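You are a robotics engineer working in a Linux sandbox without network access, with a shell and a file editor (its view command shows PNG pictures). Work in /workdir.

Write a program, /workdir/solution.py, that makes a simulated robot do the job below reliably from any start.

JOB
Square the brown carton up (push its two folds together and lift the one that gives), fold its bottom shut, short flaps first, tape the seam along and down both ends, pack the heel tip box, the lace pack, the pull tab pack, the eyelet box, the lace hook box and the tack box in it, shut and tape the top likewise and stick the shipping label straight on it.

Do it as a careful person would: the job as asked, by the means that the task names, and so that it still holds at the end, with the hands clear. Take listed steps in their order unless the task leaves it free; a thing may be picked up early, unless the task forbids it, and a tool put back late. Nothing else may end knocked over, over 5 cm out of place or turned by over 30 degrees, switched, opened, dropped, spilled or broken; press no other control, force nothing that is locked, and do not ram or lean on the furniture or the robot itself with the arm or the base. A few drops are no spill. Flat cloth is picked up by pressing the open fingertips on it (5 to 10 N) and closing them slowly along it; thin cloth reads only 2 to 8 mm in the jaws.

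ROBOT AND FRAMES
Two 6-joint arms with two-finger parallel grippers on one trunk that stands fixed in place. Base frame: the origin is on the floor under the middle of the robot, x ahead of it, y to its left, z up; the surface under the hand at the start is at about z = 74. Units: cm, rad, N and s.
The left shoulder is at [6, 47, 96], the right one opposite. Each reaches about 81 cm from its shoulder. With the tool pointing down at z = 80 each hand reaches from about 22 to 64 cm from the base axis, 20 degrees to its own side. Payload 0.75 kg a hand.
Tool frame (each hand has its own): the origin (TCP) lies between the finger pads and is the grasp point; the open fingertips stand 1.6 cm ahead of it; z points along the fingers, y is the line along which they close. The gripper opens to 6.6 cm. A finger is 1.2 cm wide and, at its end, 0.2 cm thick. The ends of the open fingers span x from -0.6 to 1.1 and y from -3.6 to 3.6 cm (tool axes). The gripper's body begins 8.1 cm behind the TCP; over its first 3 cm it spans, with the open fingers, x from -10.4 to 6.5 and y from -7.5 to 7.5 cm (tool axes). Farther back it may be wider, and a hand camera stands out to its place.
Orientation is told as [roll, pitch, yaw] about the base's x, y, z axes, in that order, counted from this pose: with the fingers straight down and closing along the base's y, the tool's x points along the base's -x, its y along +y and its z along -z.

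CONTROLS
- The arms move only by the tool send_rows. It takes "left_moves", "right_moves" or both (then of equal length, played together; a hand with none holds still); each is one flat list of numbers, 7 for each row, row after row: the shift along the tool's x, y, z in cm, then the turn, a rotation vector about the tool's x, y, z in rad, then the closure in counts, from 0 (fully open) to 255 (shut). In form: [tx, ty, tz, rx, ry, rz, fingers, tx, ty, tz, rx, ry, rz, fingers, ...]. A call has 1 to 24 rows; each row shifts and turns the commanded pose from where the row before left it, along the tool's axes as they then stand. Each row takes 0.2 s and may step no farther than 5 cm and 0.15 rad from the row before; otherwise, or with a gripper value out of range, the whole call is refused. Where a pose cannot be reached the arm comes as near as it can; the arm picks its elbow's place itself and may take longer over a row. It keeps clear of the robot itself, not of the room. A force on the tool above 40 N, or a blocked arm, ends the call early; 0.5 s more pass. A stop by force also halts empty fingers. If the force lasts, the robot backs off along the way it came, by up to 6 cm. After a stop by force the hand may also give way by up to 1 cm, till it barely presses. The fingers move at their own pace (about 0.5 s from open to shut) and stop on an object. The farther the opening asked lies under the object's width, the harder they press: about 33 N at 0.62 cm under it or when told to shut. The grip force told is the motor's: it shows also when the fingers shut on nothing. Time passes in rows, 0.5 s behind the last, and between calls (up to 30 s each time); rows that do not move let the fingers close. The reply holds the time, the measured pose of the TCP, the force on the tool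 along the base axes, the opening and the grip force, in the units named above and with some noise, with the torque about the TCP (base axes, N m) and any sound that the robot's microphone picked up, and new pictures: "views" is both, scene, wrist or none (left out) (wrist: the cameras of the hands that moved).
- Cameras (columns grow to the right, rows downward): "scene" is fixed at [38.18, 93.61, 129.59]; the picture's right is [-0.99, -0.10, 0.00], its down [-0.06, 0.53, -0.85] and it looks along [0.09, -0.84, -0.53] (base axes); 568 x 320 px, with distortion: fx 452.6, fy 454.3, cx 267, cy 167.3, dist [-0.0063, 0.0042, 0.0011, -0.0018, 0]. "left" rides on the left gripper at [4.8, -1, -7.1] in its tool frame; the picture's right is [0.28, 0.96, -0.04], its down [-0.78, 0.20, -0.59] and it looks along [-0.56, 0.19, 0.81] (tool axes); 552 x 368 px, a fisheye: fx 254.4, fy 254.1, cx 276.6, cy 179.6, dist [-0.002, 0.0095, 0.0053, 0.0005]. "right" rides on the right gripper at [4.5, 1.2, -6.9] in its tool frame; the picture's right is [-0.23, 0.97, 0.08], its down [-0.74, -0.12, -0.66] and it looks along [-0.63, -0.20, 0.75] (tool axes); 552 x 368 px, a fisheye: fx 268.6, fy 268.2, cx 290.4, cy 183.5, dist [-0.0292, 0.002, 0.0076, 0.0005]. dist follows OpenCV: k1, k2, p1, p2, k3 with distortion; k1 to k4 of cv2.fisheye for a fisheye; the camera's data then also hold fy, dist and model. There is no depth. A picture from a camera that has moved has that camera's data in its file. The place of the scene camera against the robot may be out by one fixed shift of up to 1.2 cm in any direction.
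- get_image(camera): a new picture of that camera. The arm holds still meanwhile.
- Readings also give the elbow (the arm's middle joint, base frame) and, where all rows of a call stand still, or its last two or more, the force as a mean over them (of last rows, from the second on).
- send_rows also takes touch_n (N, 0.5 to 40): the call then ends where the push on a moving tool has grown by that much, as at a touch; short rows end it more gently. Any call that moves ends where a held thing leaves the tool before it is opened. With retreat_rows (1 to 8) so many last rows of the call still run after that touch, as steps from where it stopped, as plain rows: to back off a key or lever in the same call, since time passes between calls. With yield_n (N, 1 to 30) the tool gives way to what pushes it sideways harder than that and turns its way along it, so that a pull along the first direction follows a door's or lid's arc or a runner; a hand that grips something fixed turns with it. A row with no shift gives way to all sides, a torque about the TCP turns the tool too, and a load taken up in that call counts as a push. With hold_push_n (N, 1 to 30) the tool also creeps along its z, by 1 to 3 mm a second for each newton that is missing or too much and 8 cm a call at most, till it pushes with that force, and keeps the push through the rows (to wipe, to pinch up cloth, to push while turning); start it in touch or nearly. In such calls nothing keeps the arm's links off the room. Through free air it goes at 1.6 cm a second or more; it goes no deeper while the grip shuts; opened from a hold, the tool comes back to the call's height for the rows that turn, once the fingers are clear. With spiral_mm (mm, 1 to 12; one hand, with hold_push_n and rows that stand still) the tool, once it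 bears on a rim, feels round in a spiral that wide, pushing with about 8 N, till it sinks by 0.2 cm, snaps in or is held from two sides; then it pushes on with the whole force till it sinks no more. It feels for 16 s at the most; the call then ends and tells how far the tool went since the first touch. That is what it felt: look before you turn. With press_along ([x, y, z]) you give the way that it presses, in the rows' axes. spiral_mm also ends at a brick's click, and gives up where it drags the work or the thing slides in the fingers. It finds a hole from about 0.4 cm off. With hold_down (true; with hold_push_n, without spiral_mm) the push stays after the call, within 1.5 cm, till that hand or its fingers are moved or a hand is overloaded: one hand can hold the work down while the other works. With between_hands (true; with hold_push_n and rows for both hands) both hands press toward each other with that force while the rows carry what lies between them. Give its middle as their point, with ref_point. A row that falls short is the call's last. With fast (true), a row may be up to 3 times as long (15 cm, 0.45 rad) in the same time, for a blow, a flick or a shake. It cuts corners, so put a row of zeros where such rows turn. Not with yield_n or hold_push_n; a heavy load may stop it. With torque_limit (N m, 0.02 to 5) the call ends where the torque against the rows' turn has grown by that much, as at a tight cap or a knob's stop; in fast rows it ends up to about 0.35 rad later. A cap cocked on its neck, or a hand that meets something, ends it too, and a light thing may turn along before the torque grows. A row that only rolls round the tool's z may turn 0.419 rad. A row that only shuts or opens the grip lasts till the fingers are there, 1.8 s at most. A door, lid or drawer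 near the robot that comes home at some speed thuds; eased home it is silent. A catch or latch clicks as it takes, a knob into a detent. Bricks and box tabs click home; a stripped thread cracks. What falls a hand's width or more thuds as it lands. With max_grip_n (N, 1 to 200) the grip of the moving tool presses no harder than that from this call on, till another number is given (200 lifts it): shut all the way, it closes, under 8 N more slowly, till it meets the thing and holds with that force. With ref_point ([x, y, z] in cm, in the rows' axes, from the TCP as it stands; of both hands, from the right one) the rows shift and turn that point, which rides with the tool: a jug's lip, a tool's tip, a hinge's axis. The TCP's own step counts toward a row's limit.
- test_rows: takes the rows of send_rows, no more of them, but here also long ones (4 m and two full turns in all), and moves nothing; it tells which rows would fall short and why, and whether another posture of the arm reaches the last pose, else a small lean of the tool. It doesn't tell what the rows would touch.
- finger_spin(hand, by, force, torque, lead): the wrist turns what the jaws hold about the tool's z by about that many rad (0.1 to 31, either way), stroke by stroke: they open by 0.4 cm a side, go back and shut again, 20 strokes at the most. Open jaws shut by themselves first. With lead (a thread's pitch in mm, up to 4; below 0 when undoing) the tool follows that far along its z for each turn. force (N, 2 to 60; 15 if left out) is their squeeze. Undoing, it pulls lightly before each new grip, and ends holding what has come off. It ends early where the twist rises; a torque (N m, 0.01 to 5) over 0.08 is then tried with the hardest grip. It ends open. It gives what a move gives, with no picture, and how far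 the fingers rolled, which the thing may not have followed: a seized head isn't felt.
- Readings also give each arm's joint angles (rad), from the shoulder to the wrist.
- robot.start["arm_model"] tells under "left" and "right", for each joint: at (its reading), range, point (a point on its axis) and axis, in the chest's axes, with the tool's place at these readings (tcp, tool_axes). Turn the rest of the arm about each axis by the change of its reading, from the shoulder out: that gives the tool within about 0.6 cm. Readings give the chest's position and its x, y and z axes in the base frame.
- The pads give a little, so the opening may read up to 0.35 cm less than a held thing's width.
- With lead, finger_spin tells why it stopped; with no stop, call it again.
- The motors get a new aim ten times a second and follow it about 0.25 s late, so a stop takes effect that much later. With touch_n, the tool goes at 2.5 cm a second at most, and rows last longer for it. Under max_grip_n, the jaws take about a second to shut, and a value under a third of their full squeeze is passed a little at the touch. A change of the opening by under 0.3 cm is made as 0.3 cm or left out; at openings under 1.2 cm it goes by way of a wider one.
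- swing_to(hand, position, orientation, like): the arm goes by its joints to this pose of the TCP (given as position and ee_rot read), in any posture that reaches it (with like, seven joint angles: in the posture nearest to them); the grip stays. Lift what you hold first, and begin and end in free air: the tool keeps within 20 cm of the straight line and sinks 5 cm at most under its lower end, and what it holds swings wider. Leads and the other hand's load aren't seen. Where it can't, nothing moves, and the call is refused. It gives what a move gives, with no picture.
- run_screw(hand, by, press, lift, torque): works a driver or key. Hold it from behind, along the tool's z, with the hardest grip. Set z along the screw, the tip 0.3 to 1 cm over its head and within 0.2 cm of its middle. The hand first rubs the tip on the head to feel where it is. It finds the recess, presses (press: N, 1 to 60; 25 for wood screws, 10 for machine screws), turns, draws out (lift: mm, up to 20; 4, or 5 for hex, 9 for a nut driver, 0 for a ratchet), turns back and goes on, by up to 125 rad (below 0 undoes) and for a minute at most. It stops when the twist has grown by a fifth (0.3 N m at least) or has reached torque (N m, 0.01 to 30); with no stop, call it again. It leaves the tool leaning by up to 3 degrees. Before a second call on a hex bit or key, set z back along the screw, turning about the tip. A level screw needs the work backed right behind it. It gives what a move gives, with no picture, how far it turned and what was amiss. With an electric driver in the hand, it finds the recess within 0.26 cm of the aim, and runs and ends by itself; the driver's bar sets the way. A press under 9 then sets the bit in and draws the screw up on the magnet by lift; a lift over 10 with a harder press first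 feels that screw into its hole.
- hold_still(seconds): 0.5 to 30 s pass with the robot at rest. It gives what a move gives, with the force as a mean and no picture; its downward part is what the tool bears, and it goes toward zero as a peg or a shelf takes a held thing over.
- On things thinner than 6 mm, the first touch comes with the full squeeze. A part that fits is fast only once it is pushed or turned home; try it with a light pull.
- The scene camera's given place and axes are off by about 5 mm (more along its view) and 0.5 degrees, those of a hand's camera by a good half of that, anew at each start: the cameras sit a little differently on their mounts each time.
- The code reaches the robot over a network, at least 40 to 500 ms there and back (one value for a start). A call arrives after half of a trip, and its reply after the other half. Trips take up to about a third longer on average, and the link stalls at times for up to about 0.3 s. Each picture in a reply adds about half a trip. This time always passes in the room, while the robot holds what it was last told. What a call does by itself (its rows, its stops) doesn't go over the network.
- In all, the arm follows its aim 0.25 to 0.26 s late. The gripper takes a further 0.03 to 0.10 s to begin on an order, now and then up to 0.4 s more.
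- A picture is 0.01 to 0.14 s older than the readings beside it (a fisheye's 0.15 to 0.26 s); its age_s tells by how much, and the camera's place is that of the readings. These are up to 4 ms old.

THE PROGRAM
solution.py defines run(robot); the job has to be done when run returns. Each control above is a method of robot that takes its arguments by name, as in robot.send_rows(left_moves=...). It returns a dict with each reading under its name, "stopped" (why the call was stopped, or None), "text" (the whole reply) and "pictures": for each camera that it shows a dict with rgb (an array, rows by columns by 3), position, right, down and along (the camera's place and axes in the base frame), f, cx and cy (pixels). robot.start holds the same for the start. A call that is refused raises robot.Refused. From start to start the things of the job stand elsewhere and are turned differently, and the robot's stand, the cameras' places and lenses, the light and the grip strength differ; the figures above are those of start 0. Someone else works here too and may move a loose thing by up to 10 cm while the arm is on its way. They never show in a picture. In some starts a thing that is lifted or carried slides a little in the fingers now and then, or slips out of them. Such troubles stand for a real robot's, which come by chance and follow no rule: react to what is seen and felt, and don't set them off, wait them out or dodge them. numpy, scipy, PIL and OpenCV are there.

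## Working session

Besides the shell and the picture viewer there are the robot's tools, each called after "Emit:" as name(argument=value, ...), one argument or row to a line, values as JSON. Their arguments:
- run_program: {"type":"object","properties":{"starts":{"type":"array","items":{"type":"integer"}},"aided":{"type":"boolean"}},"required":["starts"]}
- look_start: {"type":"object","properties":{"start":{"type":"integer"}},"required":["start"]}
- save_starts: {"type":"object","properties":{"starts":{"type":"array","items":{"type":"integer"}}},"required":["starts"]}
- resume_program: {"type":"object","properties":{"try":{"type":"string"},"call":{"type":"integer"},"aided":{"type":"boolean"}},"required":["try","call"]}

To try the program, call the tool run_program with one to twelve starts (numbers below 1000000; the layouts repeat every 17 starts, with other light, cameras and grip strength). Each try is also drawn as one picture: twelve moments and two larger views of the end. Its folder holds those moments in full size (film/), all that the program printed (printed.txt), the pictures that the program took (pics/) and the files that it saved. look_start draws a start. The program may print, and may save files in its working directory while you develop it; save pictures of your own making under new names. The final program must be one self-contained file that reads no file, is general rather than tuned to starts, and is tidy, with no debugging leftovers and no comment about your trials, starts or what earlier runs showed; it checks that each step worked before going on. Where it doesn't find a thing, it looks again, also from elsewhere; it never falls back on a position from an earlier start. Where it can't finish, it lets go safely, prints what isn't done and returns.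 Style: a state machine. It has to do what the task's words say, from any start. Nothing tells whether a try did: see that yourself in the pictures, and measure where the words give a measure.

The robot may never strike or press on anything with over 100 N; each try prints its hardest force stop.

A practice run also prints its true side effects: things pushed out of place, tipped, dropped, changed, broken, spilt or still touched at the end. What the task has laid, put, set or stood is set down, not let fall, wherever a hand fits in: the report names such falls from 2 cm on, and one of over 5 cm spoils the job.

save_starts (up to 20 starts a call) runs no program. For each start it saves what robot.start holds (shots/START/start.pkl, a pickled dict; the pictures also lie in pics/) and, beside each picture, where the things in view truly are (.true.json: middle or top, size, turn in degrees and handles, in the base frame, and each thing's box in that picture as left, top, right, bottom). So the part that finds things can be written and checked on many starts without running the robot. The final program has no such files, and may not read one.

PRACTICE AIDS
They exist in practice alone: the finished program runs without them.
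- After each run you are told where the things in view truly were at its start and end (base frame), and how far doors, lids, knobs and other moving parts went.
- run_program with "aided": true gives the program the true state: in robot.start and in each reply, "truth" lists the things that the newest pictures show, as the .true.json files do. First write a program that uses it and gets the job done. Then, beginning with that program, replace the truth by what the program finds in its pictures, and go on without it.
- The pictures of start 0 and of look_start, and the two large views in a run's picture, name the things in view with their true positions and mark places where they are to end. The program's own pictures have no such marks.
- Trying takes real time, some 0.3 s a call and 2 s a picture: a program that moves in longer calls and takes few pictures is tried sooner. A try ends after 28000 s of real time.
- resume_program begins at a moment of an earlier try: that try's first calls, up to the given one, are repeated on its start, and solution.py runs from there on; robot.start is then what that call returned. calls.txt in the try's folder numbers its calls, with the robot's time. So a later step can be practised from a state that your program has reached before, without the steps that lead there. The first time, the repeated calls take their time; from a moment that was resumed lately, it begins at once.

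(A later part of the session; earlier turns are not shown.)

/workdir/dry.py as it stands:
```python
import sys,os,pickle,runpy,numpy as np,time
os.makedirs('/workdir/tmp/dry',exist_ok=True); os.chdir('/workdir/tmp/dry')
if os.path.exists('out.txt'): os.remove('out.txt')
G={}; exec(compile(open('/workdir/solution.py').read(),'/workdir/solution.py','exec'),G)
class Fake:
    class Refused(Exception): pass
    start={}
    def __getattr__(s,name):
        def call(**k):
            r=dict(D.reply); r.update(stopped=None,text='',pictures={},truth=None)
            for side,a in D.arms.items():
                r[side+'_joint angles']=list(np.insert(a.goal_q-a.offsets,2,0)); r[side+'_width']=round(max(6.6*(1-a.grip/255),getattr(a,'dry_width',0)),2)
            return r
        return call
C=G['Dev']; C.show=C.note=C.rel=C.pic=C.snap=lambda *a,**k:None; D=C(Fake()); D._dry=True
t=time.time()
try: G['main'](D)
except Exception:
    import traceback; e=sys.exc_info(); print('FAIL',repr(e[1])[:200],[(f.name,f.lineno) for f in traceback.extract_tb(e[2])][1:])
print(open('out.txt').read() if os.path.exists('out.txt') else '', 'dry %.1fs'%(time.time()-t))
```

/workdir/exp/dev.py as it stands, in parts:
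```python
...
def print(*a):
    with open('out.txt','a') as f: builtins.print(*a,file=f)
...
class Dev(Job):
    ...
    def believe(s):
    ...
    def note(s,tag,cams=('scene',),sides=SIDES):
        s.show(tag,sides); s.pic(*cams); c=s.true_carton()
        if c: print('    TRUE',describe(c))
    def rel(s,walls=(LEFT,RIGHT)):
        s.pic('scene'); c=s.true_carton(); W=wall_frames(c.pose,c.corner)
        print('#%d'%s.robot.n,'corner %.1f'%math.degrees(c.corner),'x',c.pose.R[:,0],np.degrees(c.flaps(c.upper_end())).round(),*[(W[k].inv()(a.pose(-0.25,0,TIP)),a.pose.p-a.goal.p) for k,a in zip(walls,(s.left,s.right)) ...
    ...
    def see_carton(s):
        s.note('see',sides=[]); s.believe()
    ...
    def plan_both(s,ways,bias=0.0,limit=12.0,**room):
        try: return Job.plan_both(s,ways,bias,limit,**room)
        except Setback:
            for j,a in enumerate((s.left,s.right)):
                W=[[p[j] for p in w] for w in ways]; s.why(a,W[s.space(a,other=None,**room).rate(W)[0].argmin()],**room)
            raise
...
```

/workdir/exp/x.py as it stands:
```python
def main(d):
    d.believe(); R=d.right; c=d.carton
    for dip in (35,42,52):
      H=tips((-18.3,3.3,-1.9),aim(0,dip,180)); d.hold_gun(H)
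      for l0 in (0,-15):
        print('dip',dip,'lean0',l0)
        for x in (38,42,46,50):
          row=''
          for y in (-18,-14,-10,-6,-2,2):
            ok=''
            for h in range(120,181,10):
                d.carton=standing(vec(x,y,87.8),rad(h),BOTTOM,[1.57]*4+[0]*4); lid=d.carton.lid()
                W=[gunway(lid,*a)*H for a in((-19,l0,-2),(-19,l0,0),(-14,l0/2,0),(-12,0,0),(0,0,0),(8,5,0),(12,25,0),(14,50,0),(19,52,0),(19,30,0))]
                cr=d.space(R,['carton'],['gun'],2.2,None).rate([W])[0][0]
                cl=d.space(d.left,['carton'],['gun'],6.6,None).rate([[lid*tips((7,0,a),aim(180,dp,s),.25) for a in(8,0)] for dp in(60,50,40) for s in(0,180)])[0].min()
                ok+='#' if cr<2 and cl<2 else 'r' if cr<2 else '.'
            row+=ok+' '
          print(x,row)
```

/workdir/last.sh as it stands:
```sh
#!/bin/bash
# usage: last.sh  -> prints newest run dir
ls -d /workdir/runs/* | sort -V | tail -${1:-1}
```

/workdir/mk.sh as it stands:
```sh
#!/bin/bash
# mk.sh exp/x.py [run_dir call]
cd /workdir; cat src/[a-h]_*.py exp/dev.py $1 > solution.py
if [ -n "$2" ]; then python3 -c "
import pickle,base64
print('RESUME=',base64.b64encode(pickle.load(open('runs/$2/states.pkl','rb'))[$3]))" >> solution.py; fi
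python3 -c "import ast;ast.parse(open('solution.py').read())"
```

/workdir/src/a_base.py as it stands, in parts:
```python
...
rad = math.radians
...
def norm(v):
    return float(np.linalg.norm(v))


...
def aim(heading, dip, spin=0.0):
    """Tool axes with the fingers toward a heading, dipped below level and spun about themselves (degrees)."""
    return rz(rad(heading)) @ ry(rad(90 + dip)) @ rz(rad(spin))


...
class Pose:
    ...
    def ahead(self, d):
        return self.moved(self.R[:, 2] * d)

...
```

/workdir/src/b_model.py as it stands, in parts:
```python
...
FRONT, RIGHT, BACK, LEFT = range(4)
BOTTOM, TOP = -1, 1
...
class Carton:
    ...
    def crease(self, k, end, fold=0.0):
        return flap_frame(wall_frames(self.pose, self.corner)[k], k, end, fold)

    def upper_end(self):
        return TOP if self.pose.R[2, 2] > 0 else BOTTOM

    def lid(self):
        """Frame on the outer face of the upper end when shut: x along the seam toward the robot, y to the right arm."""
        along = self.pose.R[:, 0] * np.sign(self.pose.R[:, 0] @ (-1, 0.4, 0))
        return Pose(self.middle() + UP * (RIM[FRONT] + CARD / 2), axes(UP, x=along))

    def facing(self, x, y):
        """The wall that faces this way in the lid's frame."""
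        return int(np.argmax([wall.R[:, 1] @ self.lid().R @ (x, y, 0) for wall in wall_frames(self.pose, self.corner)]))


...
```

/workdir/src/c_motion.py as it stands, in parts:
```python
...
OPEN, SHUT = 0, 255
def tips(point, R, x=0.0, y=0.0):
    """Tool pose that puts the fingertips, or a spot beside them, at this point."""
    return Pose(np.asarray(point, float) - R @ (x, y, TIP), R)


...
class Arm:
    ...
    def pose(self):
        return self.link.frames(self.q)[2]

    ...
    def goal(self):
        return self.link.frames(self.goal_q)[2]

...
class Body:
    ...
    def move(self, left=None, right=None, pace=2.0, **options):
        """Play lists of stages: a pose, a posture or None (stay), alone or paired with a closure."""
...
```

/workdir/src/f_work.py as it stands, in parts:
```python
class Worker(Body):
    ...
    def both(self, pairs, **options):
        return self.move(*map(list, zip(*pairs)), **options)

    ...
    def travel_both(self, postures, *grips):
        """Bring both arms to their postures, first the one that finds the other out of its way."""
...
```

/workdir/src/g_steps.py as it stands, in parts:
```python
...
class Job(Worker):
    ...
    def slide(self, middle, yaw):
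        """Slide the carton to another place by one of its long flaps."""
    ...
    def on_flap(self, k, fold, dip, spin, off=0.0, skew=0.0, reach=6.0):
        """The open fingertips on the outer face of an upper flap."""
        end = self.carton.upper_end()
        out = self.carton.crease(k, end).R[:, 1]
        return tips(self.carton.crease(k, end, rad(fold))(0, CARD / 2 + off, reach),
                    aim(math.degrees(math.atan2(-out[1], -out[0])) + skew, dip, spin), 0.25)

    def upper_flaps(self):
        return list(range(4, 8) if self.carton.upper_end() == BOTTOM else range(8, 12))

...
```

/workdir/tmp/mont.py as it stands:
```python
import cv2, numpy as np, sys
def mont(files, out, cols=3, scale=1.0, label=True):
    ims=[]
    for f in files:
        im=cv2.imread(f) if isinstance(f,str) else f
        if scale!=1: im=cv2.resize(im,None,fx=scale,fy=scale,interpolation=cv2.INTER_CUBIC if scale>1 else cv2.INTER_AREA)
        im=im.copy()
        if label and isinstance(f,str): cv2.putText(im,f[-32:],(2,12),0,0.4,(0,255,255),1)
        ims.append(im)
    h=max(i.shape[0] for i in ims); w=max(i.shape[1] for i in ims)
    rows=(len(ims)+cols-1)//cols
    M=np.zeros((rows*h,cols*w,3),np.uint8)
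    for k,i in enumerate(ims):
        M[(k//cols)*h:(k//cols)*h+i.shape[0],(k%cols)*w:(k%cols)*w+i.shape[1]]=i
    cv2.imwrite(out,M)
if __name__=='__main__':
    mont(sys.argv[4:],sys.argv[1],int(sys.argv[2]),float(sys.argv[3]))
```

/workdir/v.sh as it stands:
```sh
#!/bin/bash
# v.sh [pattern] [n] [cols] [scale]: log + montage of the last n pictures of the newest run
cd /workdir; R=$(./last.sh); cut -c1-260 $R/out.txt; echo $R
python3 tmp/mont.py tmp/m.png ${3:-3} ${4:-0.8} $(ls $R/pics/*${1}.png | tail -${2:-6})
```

View /workdir/tmp/c.png

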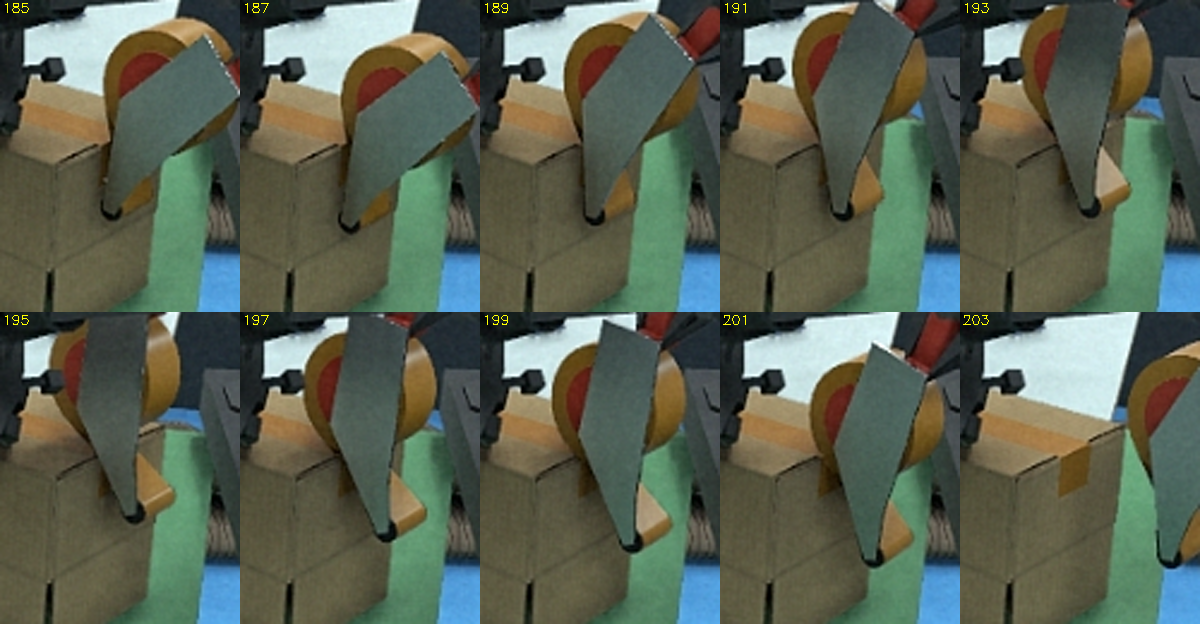

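```bash
cd /workdir; cat >> src/g_steps.py <<'E'

    def fold_short(self, over=142):
        flaps = sorted((LEFT, RIGHT), key=lambda k: -self.carton.crease(k, TOP).p[1])
        stages = [(0, 4), (0, 1)] + [(fold, 0) for fold in np.linspace(15, over, 8)]
        way = [tuple(self.on_flap(k, fold, np.interp(fold, (0, 130), (40, 85)), 180, off, reach=5.6) for k in flaps) for fold, off in stages]
        _, postures = self.plan_both([way], touch=["carton"], without=self.upper_flaps(), width=6.6)
        self.travel_both(postures, OPEN)
        assert self.both(way[1:], pace=1.0)
        self.robot.hold_still(seconds=8); self.note("over")
        assert self.both([tuple(hand.ahead(-17) for hand in way[-1])])
        self.carton.flaps(self.carton.upper_end())[flaps] = rad(over * 0.6)
E
cat > exp/f5.py <<'E'
def main(d):
    d.believe(); d.fold_short(118); d.see_carton(); d.slide((43,-2),rad(-25)); d.see_carton()
    flaps = d.carton.facing(0, -1), d.carton.facing(0, 1)
    w=[tuple(d.on_flap(k,f,np.interp(f,(0,90),(25,dp)),180,o) for k,dp in zip(flaps,(45,60))) for f,o in((0,4),(0,1),(15,0),(25,0),(35,0),(45,0),(55,0),(70,0),(85,0),(100,0))]
    i,q=d.plan_both([w],touch=['carton'],without=[4,5,6,7],width=6.6); d.travel_both(q,OPEN)
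    for p in w[1:]:
        ok=d.both([p],pace=1); d.rel(flaps)
        if not ok or norm(d.left.pose.p-d.left.goal.p)>4: break
E
./mk.sh exp/f5.py 037_start0 51; python3 dry.py
```

```text
shift left (0, 8, 30, 180) 0.6318826890486148
 dry 1.1s
```

```bash
cd /workdir; sed -i 's/d.believe(); d.fold_short/d.see_carton(); d.fold_short/' exp/f5.py; ./mk.sh exp/f5.py 037_start0 51
```

```text
(no output)
```

Emit:
resume_program(
  try="037_start0",
  call=51,
  aided=true,
)

```text
start 0: the program ran to its end; ended at 145 s after 23 calls; force stops 0; side effects: order carton back bottom is still touched; order carton front bottom is still touched; picture: runs/048_start0/film.png
truly, at the start (base frame, cm): brown carton middle [41.6, 9.6, 74.2], turned -88.0 degrees; heel tip box middle [66.9, 41.7, 76.5], turned 143.0 degrees; brown carton inside top [37.1, 9.5, 82.9], turned -88.0 degrees; lace pack middle [59.4, 33.4, 75.9], turned 64.0 degrees; pull tab pack middle [72.6, 34.2, 75.8], turned 44.0 degrees; eyelet box middle [52.0, 36.4, 76.2], turned 74.0 degrees; lace hook box middle [63.9, 26.4, 76.2], turned 145.0 degrees; tack box middle [59.4, 44.3, 76.1], turned 78.0 degrees; shipping label middle [62.0, -42.8, 81.6], turned -89.0 degrees; brown carton back bottom flap middle [32.7, -7.7, 75.2], turned to 0.0 degrees (shut 90.0, open 0.0); brown carton front bottom flap middle [32.2, 9.3, 74.2], turned to 0.0 degrees (shut 90.0, open 0.0); brown carton left bottom flap middle [32.5, 12.8, 74.9], turned to 0.0 degrees (shut 90.0, open 0.0); brown carton back wall middle [42.1, -7.4, 75.2], turned to 178.0 degrees (shut 90.0, open 0.0); brown carton left wall middle [41.5, 13.1, 74.9], turned to 2.0 degrees (shut 90.0, open 0.0); brown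 carton back top flap middle [51.5, -7.1, 75.2], turned to 0.0 degrees (shut 90.0, open 0.0); brown carton front top flap middle [51.0, 9.9, 74.2], turned to 0.0 degrees (shut 90.0, open 0.0)
truly, at the end (base frame, cm): brown carton middle [39.5, -8.8, 87.7], turned -26.0 degrees; heel tip box middle [66.9, 41.7, 76.5], turned 143.0 degrees; lace pack middle [59.4, 33.4, 75.9], turned 64.0 degrees; pull tab pack middle [72.6, 34.2, 75.8], turned 44.0 degrees; eyelet box middle [52.0, 36.4, 76.2], turned 74.0 degrees; lace hook box middle [63.9, 26.4, 76.2], turned 145.0 degrees; tack box middle [59.4, 44.3, 76.1], turned 78.0 degrees; brown carton front bottom flap middle [39.8, -8.4, 97.0], turned to 6.8 degrees (shut 90.0, open 0.0); brown carton back bottom flap middle [46.9, 6.3, 97.0], turned to 6.8 degrees (shut 90.0, open 0.0); brown carton back wall middle [47.2, 6.8, 87.6], turned to 90.1 degrees (shut 90.0, open 0.0); brown carton right bottom flap middle [50.7, -4.6, 93.8], turned to 69.8 degrees (shut 90.0, open 0.0); brown carton left bottom flap middle [36.0, 2.6, 93.9], turned to 69.1 degrees (shut 90.0, open 0.0); brown carton left wall middle [32.4, 4.3, 87.7], turned to 89.9 degrees (shut 90.0, open 0.0); brown carton front top flap middle [39.5, -8.9, 78.3], turned to -0.2 degrees (shut 90.0, open 0.0); brown carton back top flap middle [46.9, 6.3, 78.3], turned to 6.6 degrees (shut 90.0, open 0.0); brown carton right top flap middle [54.3, -6.4, 78.7], turned to -0.0 degrees (shut 90.0, open 0.0)
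truly, parts that move: brown carton back bottom flap turns from 90 (shut) to 0 (open) degrees: 0 at the start, 0 to 6.8 on the way, 6.8 at the end; brown carton front bottom flap turns from 90 (shut) to 0 (open) degrees: 0 at the start, 0 to 6.8 on the way, 6.8 at the end; brown carton left bottom flap turns from 90 (shut) to 0 (open) degrees: 0 at the start, -0.1 to 115.5 on the way, 69.1 at the end; brown carton back wall turns from 90 (shut) to 0 (open) degrees: 178 at the start, 45 to 178 on the way, 90.1 at the end; brown carton left wall turns from 90 (shut) to 0 (open) degrees: 2 at the start, 2 to 135 on the way, 89.9 at the end; brown carton back top flap turns from 90 (shut) to 0 (open) degrees: 0 at the start, 0 to 6.6 on the way, 6.6 at the end; brown carton front top flap turns from 90 (shut) to 0 (open) degrees: 0 at the start, -0.2 to 1.1 on the way, -0.2 at the end; brown carton left top flap turns from 90 (shut) to 0 (open) degrees: 0 at the start, 0 to 0 on the way, -0 at the end
```

```bash
cd /workdir; ./v.sh scene 2 2 1 | sed 's/array//g' | cut -c1-200
```

```text
    TRUE mid[44.   0.1 87.8] x[-0. -1.  0.] z[-0. -0. -1.] corner 90.1 flaps[0 0 0 0 0 0 0 0]
#56 over l tip[44.2  7.5 90.5] e[0.14 0.01 0.48] er[-0.7 -0.4  0. ] F[-14.  14.   1.] w6.6
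#56 over r tip[44.1 -7.4 90.2] e[ 0.1  -0.11  0.2 ] er[ 0.6 -0.3 -0.4] F[-11. -12.   1.] w6.57
    TRUE mid[43.8  0.  87.8] x[-0. -1. -0.] z[-0.  0. -1.] corner 90.1 flaps[  0 117   0 115   0   0   0   0]
    TRUE mid[43.7  0.1 87.8] x[ 0.01 -1.    0.  ] z[ 0. -0. -1.] corner 90.1 flaps[ 0 70  0 69  0  0  0  0]
shift left (0, 8, 30, 180) 0.6395839186815427
    TRUE mid[43.4 -2.2 87.8] x[ 0.9  -0.43  0.  ] z[ 0. -0. -1.] corner 87.6 flaps[ 0 70  0 69  0  0  0  0]
#70 corner 87.6 x [ 0.9  -0.43 -0.  ] [ 0. 70.  0. 69.] (([  0.02,   1.58, -10.58]), ([ 0.08,  0.17, -0.06])) (([ -0.06,   1.68, -10.01]), ([-0.17, -0.22, -0.6 ]))
#72 corner 89.9 x [ 0.9  -0.43 -0.  ] [ 7. 70.  7. 69.] (([ -0.73,   0.18, -10.64]), ([1.31, 1.56, 0.13])) (([-0.13,  0.13, -9.84]), ([ 0.05, -0.67, -0.66]))
#74 corner 89.9 x [ 0.9  -0.44 -0.  ] [ 7. 70.  7. 69.] (([ -1.45,   0.33, -10.52]), ([2.73, 2.95, 0.31])) (([ 0.3 ,  0.24, -9.46]), ([ 0.21, -1.08, -0.72]))
/workdir/runs/048_start0
```

```bash
cd /workdir; grep -n "" runs/048_start0/calls.txt | sed -n '57,68p' | tr '\n' ' '; cat > exp/f6.py <<'E'
def main(d):
    d.see_carton(); d.slide((42,-10),rad(-35)); d.see_carton(); lid=d.carton.lid()
    flaps = d.carton.facing(0, -1), d.carton.facing(0, 1)
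    wedge=lambda z:lid*tips((0,0,z),aim(-90,80),0.25)
    push=lambda f,o=0:d.on_flap(flaps[0],f,15+f*.2,180,o,40)
    w=[(push(0,4),wedge(z)) for z in(10,4,2,1,0,-1,-2,-3.2)]+[(push(f,o),wedge(-3.2)) for f,o in((0,1),(15,0),(30,0),(45,0),(58,0))]
    i,q=d.plan_both([w],touch=['carton'],without=[4,5,6,7],width=6.6); print(d.cost); d.travel_both(q,SHUT,OPEN)
    for p in w[1:]:
        ok=d.both([p],pace=1); d.rel(flaps)
        if not ok or norm(d.left.pose.p-d.left.goal.p)>3 or norm(d.right.pose.p-d.right.goal.p)>3: return
    d.robot.hold_still(seconds=6); d.move([push(30),push(10,3)]); d.move(right=wedge(12)); d.note('end')
E
./mk.sh exp/f6.py 048_start0 59; python3 dry.py
```

```text
57:57 108.0 s get_image 58:58 110.5 s send_rows 59:59 110.5 s get_image 60:60 114.2 s send_rows 61:61 117.6 s send_rows 62:62 121.0 s send_rows 63:63 125.4 s send_rows 64:64 129.5 s send_rows 65:65 129.6 s get_image 66:66 132.9 s send_rows 67:67 136.1 s send_rows 68:68 140.7 s send_rows FAIL Setback('the hands have no room to work') [('main', 1104), ('plan_both', 1043), ('plan_both', 745)]
shift right (0, -8, 0, 180) 0.05769416879324149
left cost [0.14] stretch [50. 50. 50. 50. 50. 50. 50. 50. 49. 50. 50. 51. 51.]
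   slack [0.5  0.5  0.5  0.5  0.5  0.5  0.5  0.5  0.5  0.48 0.47 0.46 0.45] bend [0.9 0.9 0.9 0.9 0.9 0.9 0.9 0.9 0.8 0.8 0.7 0.7 0.7]
   slack [0.5  0.5  0.5  0.5  0.5  0.5  0.5  0.5  0.5  0.48 0.47 0.46 0.45] bend [-0.9 -0.9 -0.9 -0.9 -0.9 -0.9 -0.9 -0.9 -0.8 -0.8 -0.7 -0.7 -0.7]
   free [3.1 3.1 3.1 3.1 3.1 3.1 3.1 3.1 3.1 3.1 3.1 3.  2.8]
right cost [0.06] stretch [56. 53. 52. 52. 52. 51. 51. 50. 50. 50. 50. 50. 50.]
   slack [0.28 0.38 0.41 0.42 0.43 0.44 0.46 0.47 0.47 0.47 0.47 0.47 0.47] bend [1.5 1.3 1.3 1.2 1.2 1.2 1.1 1.1 1.1 1.1 1.1 1.1 1.1]
   slack [-0.02 -0.02 -0.02 -0.02 -0.02 -0.02 -0.02 -0.02 -0.02 -0.02 -0.02 -0.02 -0.02] bend [-1.5 -1.3 -1.3 -1.2 -1.2 -1.2 -1.1 -1.1 -1.1 -1.1 -1.1 -1.1 -1.1]
   free [4.3 4.3 4.3 4.2 4.2 4.1 4.  4.  4.  4.  4.  4.  4. ]
 dry 0.3s
```

```bash
cd /workdir && ls && wc -l src/*.py exp/*.py && cat mk.sh dry.py v.sh crop.sh cv.sh
```

```text
crop.sh
cv.sh
dry.py
exp
last.sh
mk.sh
pics
runs
shots
solution.py
src
start0
tmp
v.sh
  230 src/a_base.py
  173 src/b_model.py
  177 src/c_motion.py
  109 src/d_plan.py
   70 src/f_work.py
  181 src/g_steps.py
  157 exp/dev.py
   17 exp/e1.py
   16 exp/e2.py
   23 exp/e3.py
   21 exp/e4.py
   19 exp/e5.py
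   20 exp/e6.py
   18 exp/e7.py
   21 exp/e8.py
   13 exp/e9.py
   18 exp/f1.py
   26 exp/f2.py
   27 exp/f3.py
   24 exp/f4.py
    8 exp/f5.py
   11 exp/f6.py
   10 exp/g1.py
   30 exp/g2.py
    7 exp/h1.py
    5 exp/s1.py
    7 exp/s2.py
    9 exp/s3.py
   19 exp/s4.py
   16 exp/s5.py
    4 exp/s6.py
   15 exp/t1.py
    6 exp/t2.py
   10 exp/t3.py
   14 exp/t4.py
    6 exp/t5.py
   18 exp/x.py
 1555 total
#!/bin/bash
# mk.sh exp/x.py [run_dir call]
cd /workdir; cat src/[a-h]_*.py exp/dev.py $1 > solution.py
if [ -n "$2" ]; then python3 -c "
import pickle,base64
print('RESUME=',base64.b64encode(pickle.load(open('runs/$2/states.pkl','rb'))[$3]))" >> solution.py; fi
python3 -c "import ast;ast.parse(open('solution.py').read())"
import sys,os,pickle,runpy,numpy as np,time
os.makedirs('/workdir/tmp/dry',exist_ok=True); os.chdir('/workdir/tmp/dry')
if os.path.exists('out.txt'): os.remove('out.txt')
G={}; exec(compile(open('/workdir/solution.py').read(),'/workdir/solution.py','exec'),G)
class Fake:
    class Refused(Exception): pass
    start={}
    def __getattr__(s,name):
        def call(**k):
            r=dict(D.reply); r.update(stopped=None,text='',pictures={},truth=None)
            for side,a in D.arms.items():
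                r[side+'_joint angles']=list(np.insert(a.goal_q-a.offsets,2,0)); r[side+'_width']=round(max(6.6*(1-a.grip/255),getattr(a,'dry_width',0)),2)
            return r
        return call
C=G['Dev']; C.show=C.note=C.rel=C.pic=C.snap=lambda *a,**k:None; D=C(Fake()); D._dry=True
t=time.time()
try: G['main'](D)
except Exception:
    import traceback; e=sys.exc_info(); print('FAIL',repr(e[1])[:200],[(f.name,f.lineno) for f in traceback.extract_tb(e[2])][1:])
print(open('out.txt').read() if os.path.exists('out.txt') else '', 'dry %.1fs'%(time.time()-t))
#!/bin/bash
# v.sh [pattern] [n] [cols] [scale]: log + montage of the last n pictures of the newest run
cd /workdir; R=$(./last.sh); cut -c1-260 $R/out.txt; echo $R
python3 tmp/mont.py tmp/m.png ${3:-3} ${4:-0.8} $(ls $R/pics/*${1}.png | tail -${2:-6})
#!/bin/bash
# crop.sh pattern n cols x0 y0 x1 y1 scale
cd /workdir; R=${RUN:-$(./last.sh)}; python3 - "$@" $(ls $R/pics/*$1.png | tail -$2) <<'P'
import sys,cv2,numpy as np
a=sys.argv; cols,x0,y0,x1,y1=map(int,a[3:8]); s=float(a[8]); I=[]
for f in a[9:]:
    i=cv2.resize(cv2.imread(f)[y0:y1,x0:x1],None,fx=s,fy=s,interpolation=cv2.INTER_CUBIC); cv2.putText(i,f.split('/')[-1][:3],(2,12),0,.45,(0,255,255)); I.append(i)
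while len(I)%cols: I.append(I[0]*0)
cv2.imwrite('tmp/c.png',np.vstack([np.hstack(I[i:i+cols]) for i in range(0,len(I),cols)]))
P
#!/bin/bash
cd /workdir; python3 -c "
import cv2,numpy as np
a=cv2.imread('tmp/c.png');b=cv2.imread('tmp/m.png');b=cv2.resize(b,(a.shape[1],int(b.shape[0]*a.shape[1]/b.shape[1])));cv2.imwrite('tmp/c.png',np.vstack([a,b]))"
```

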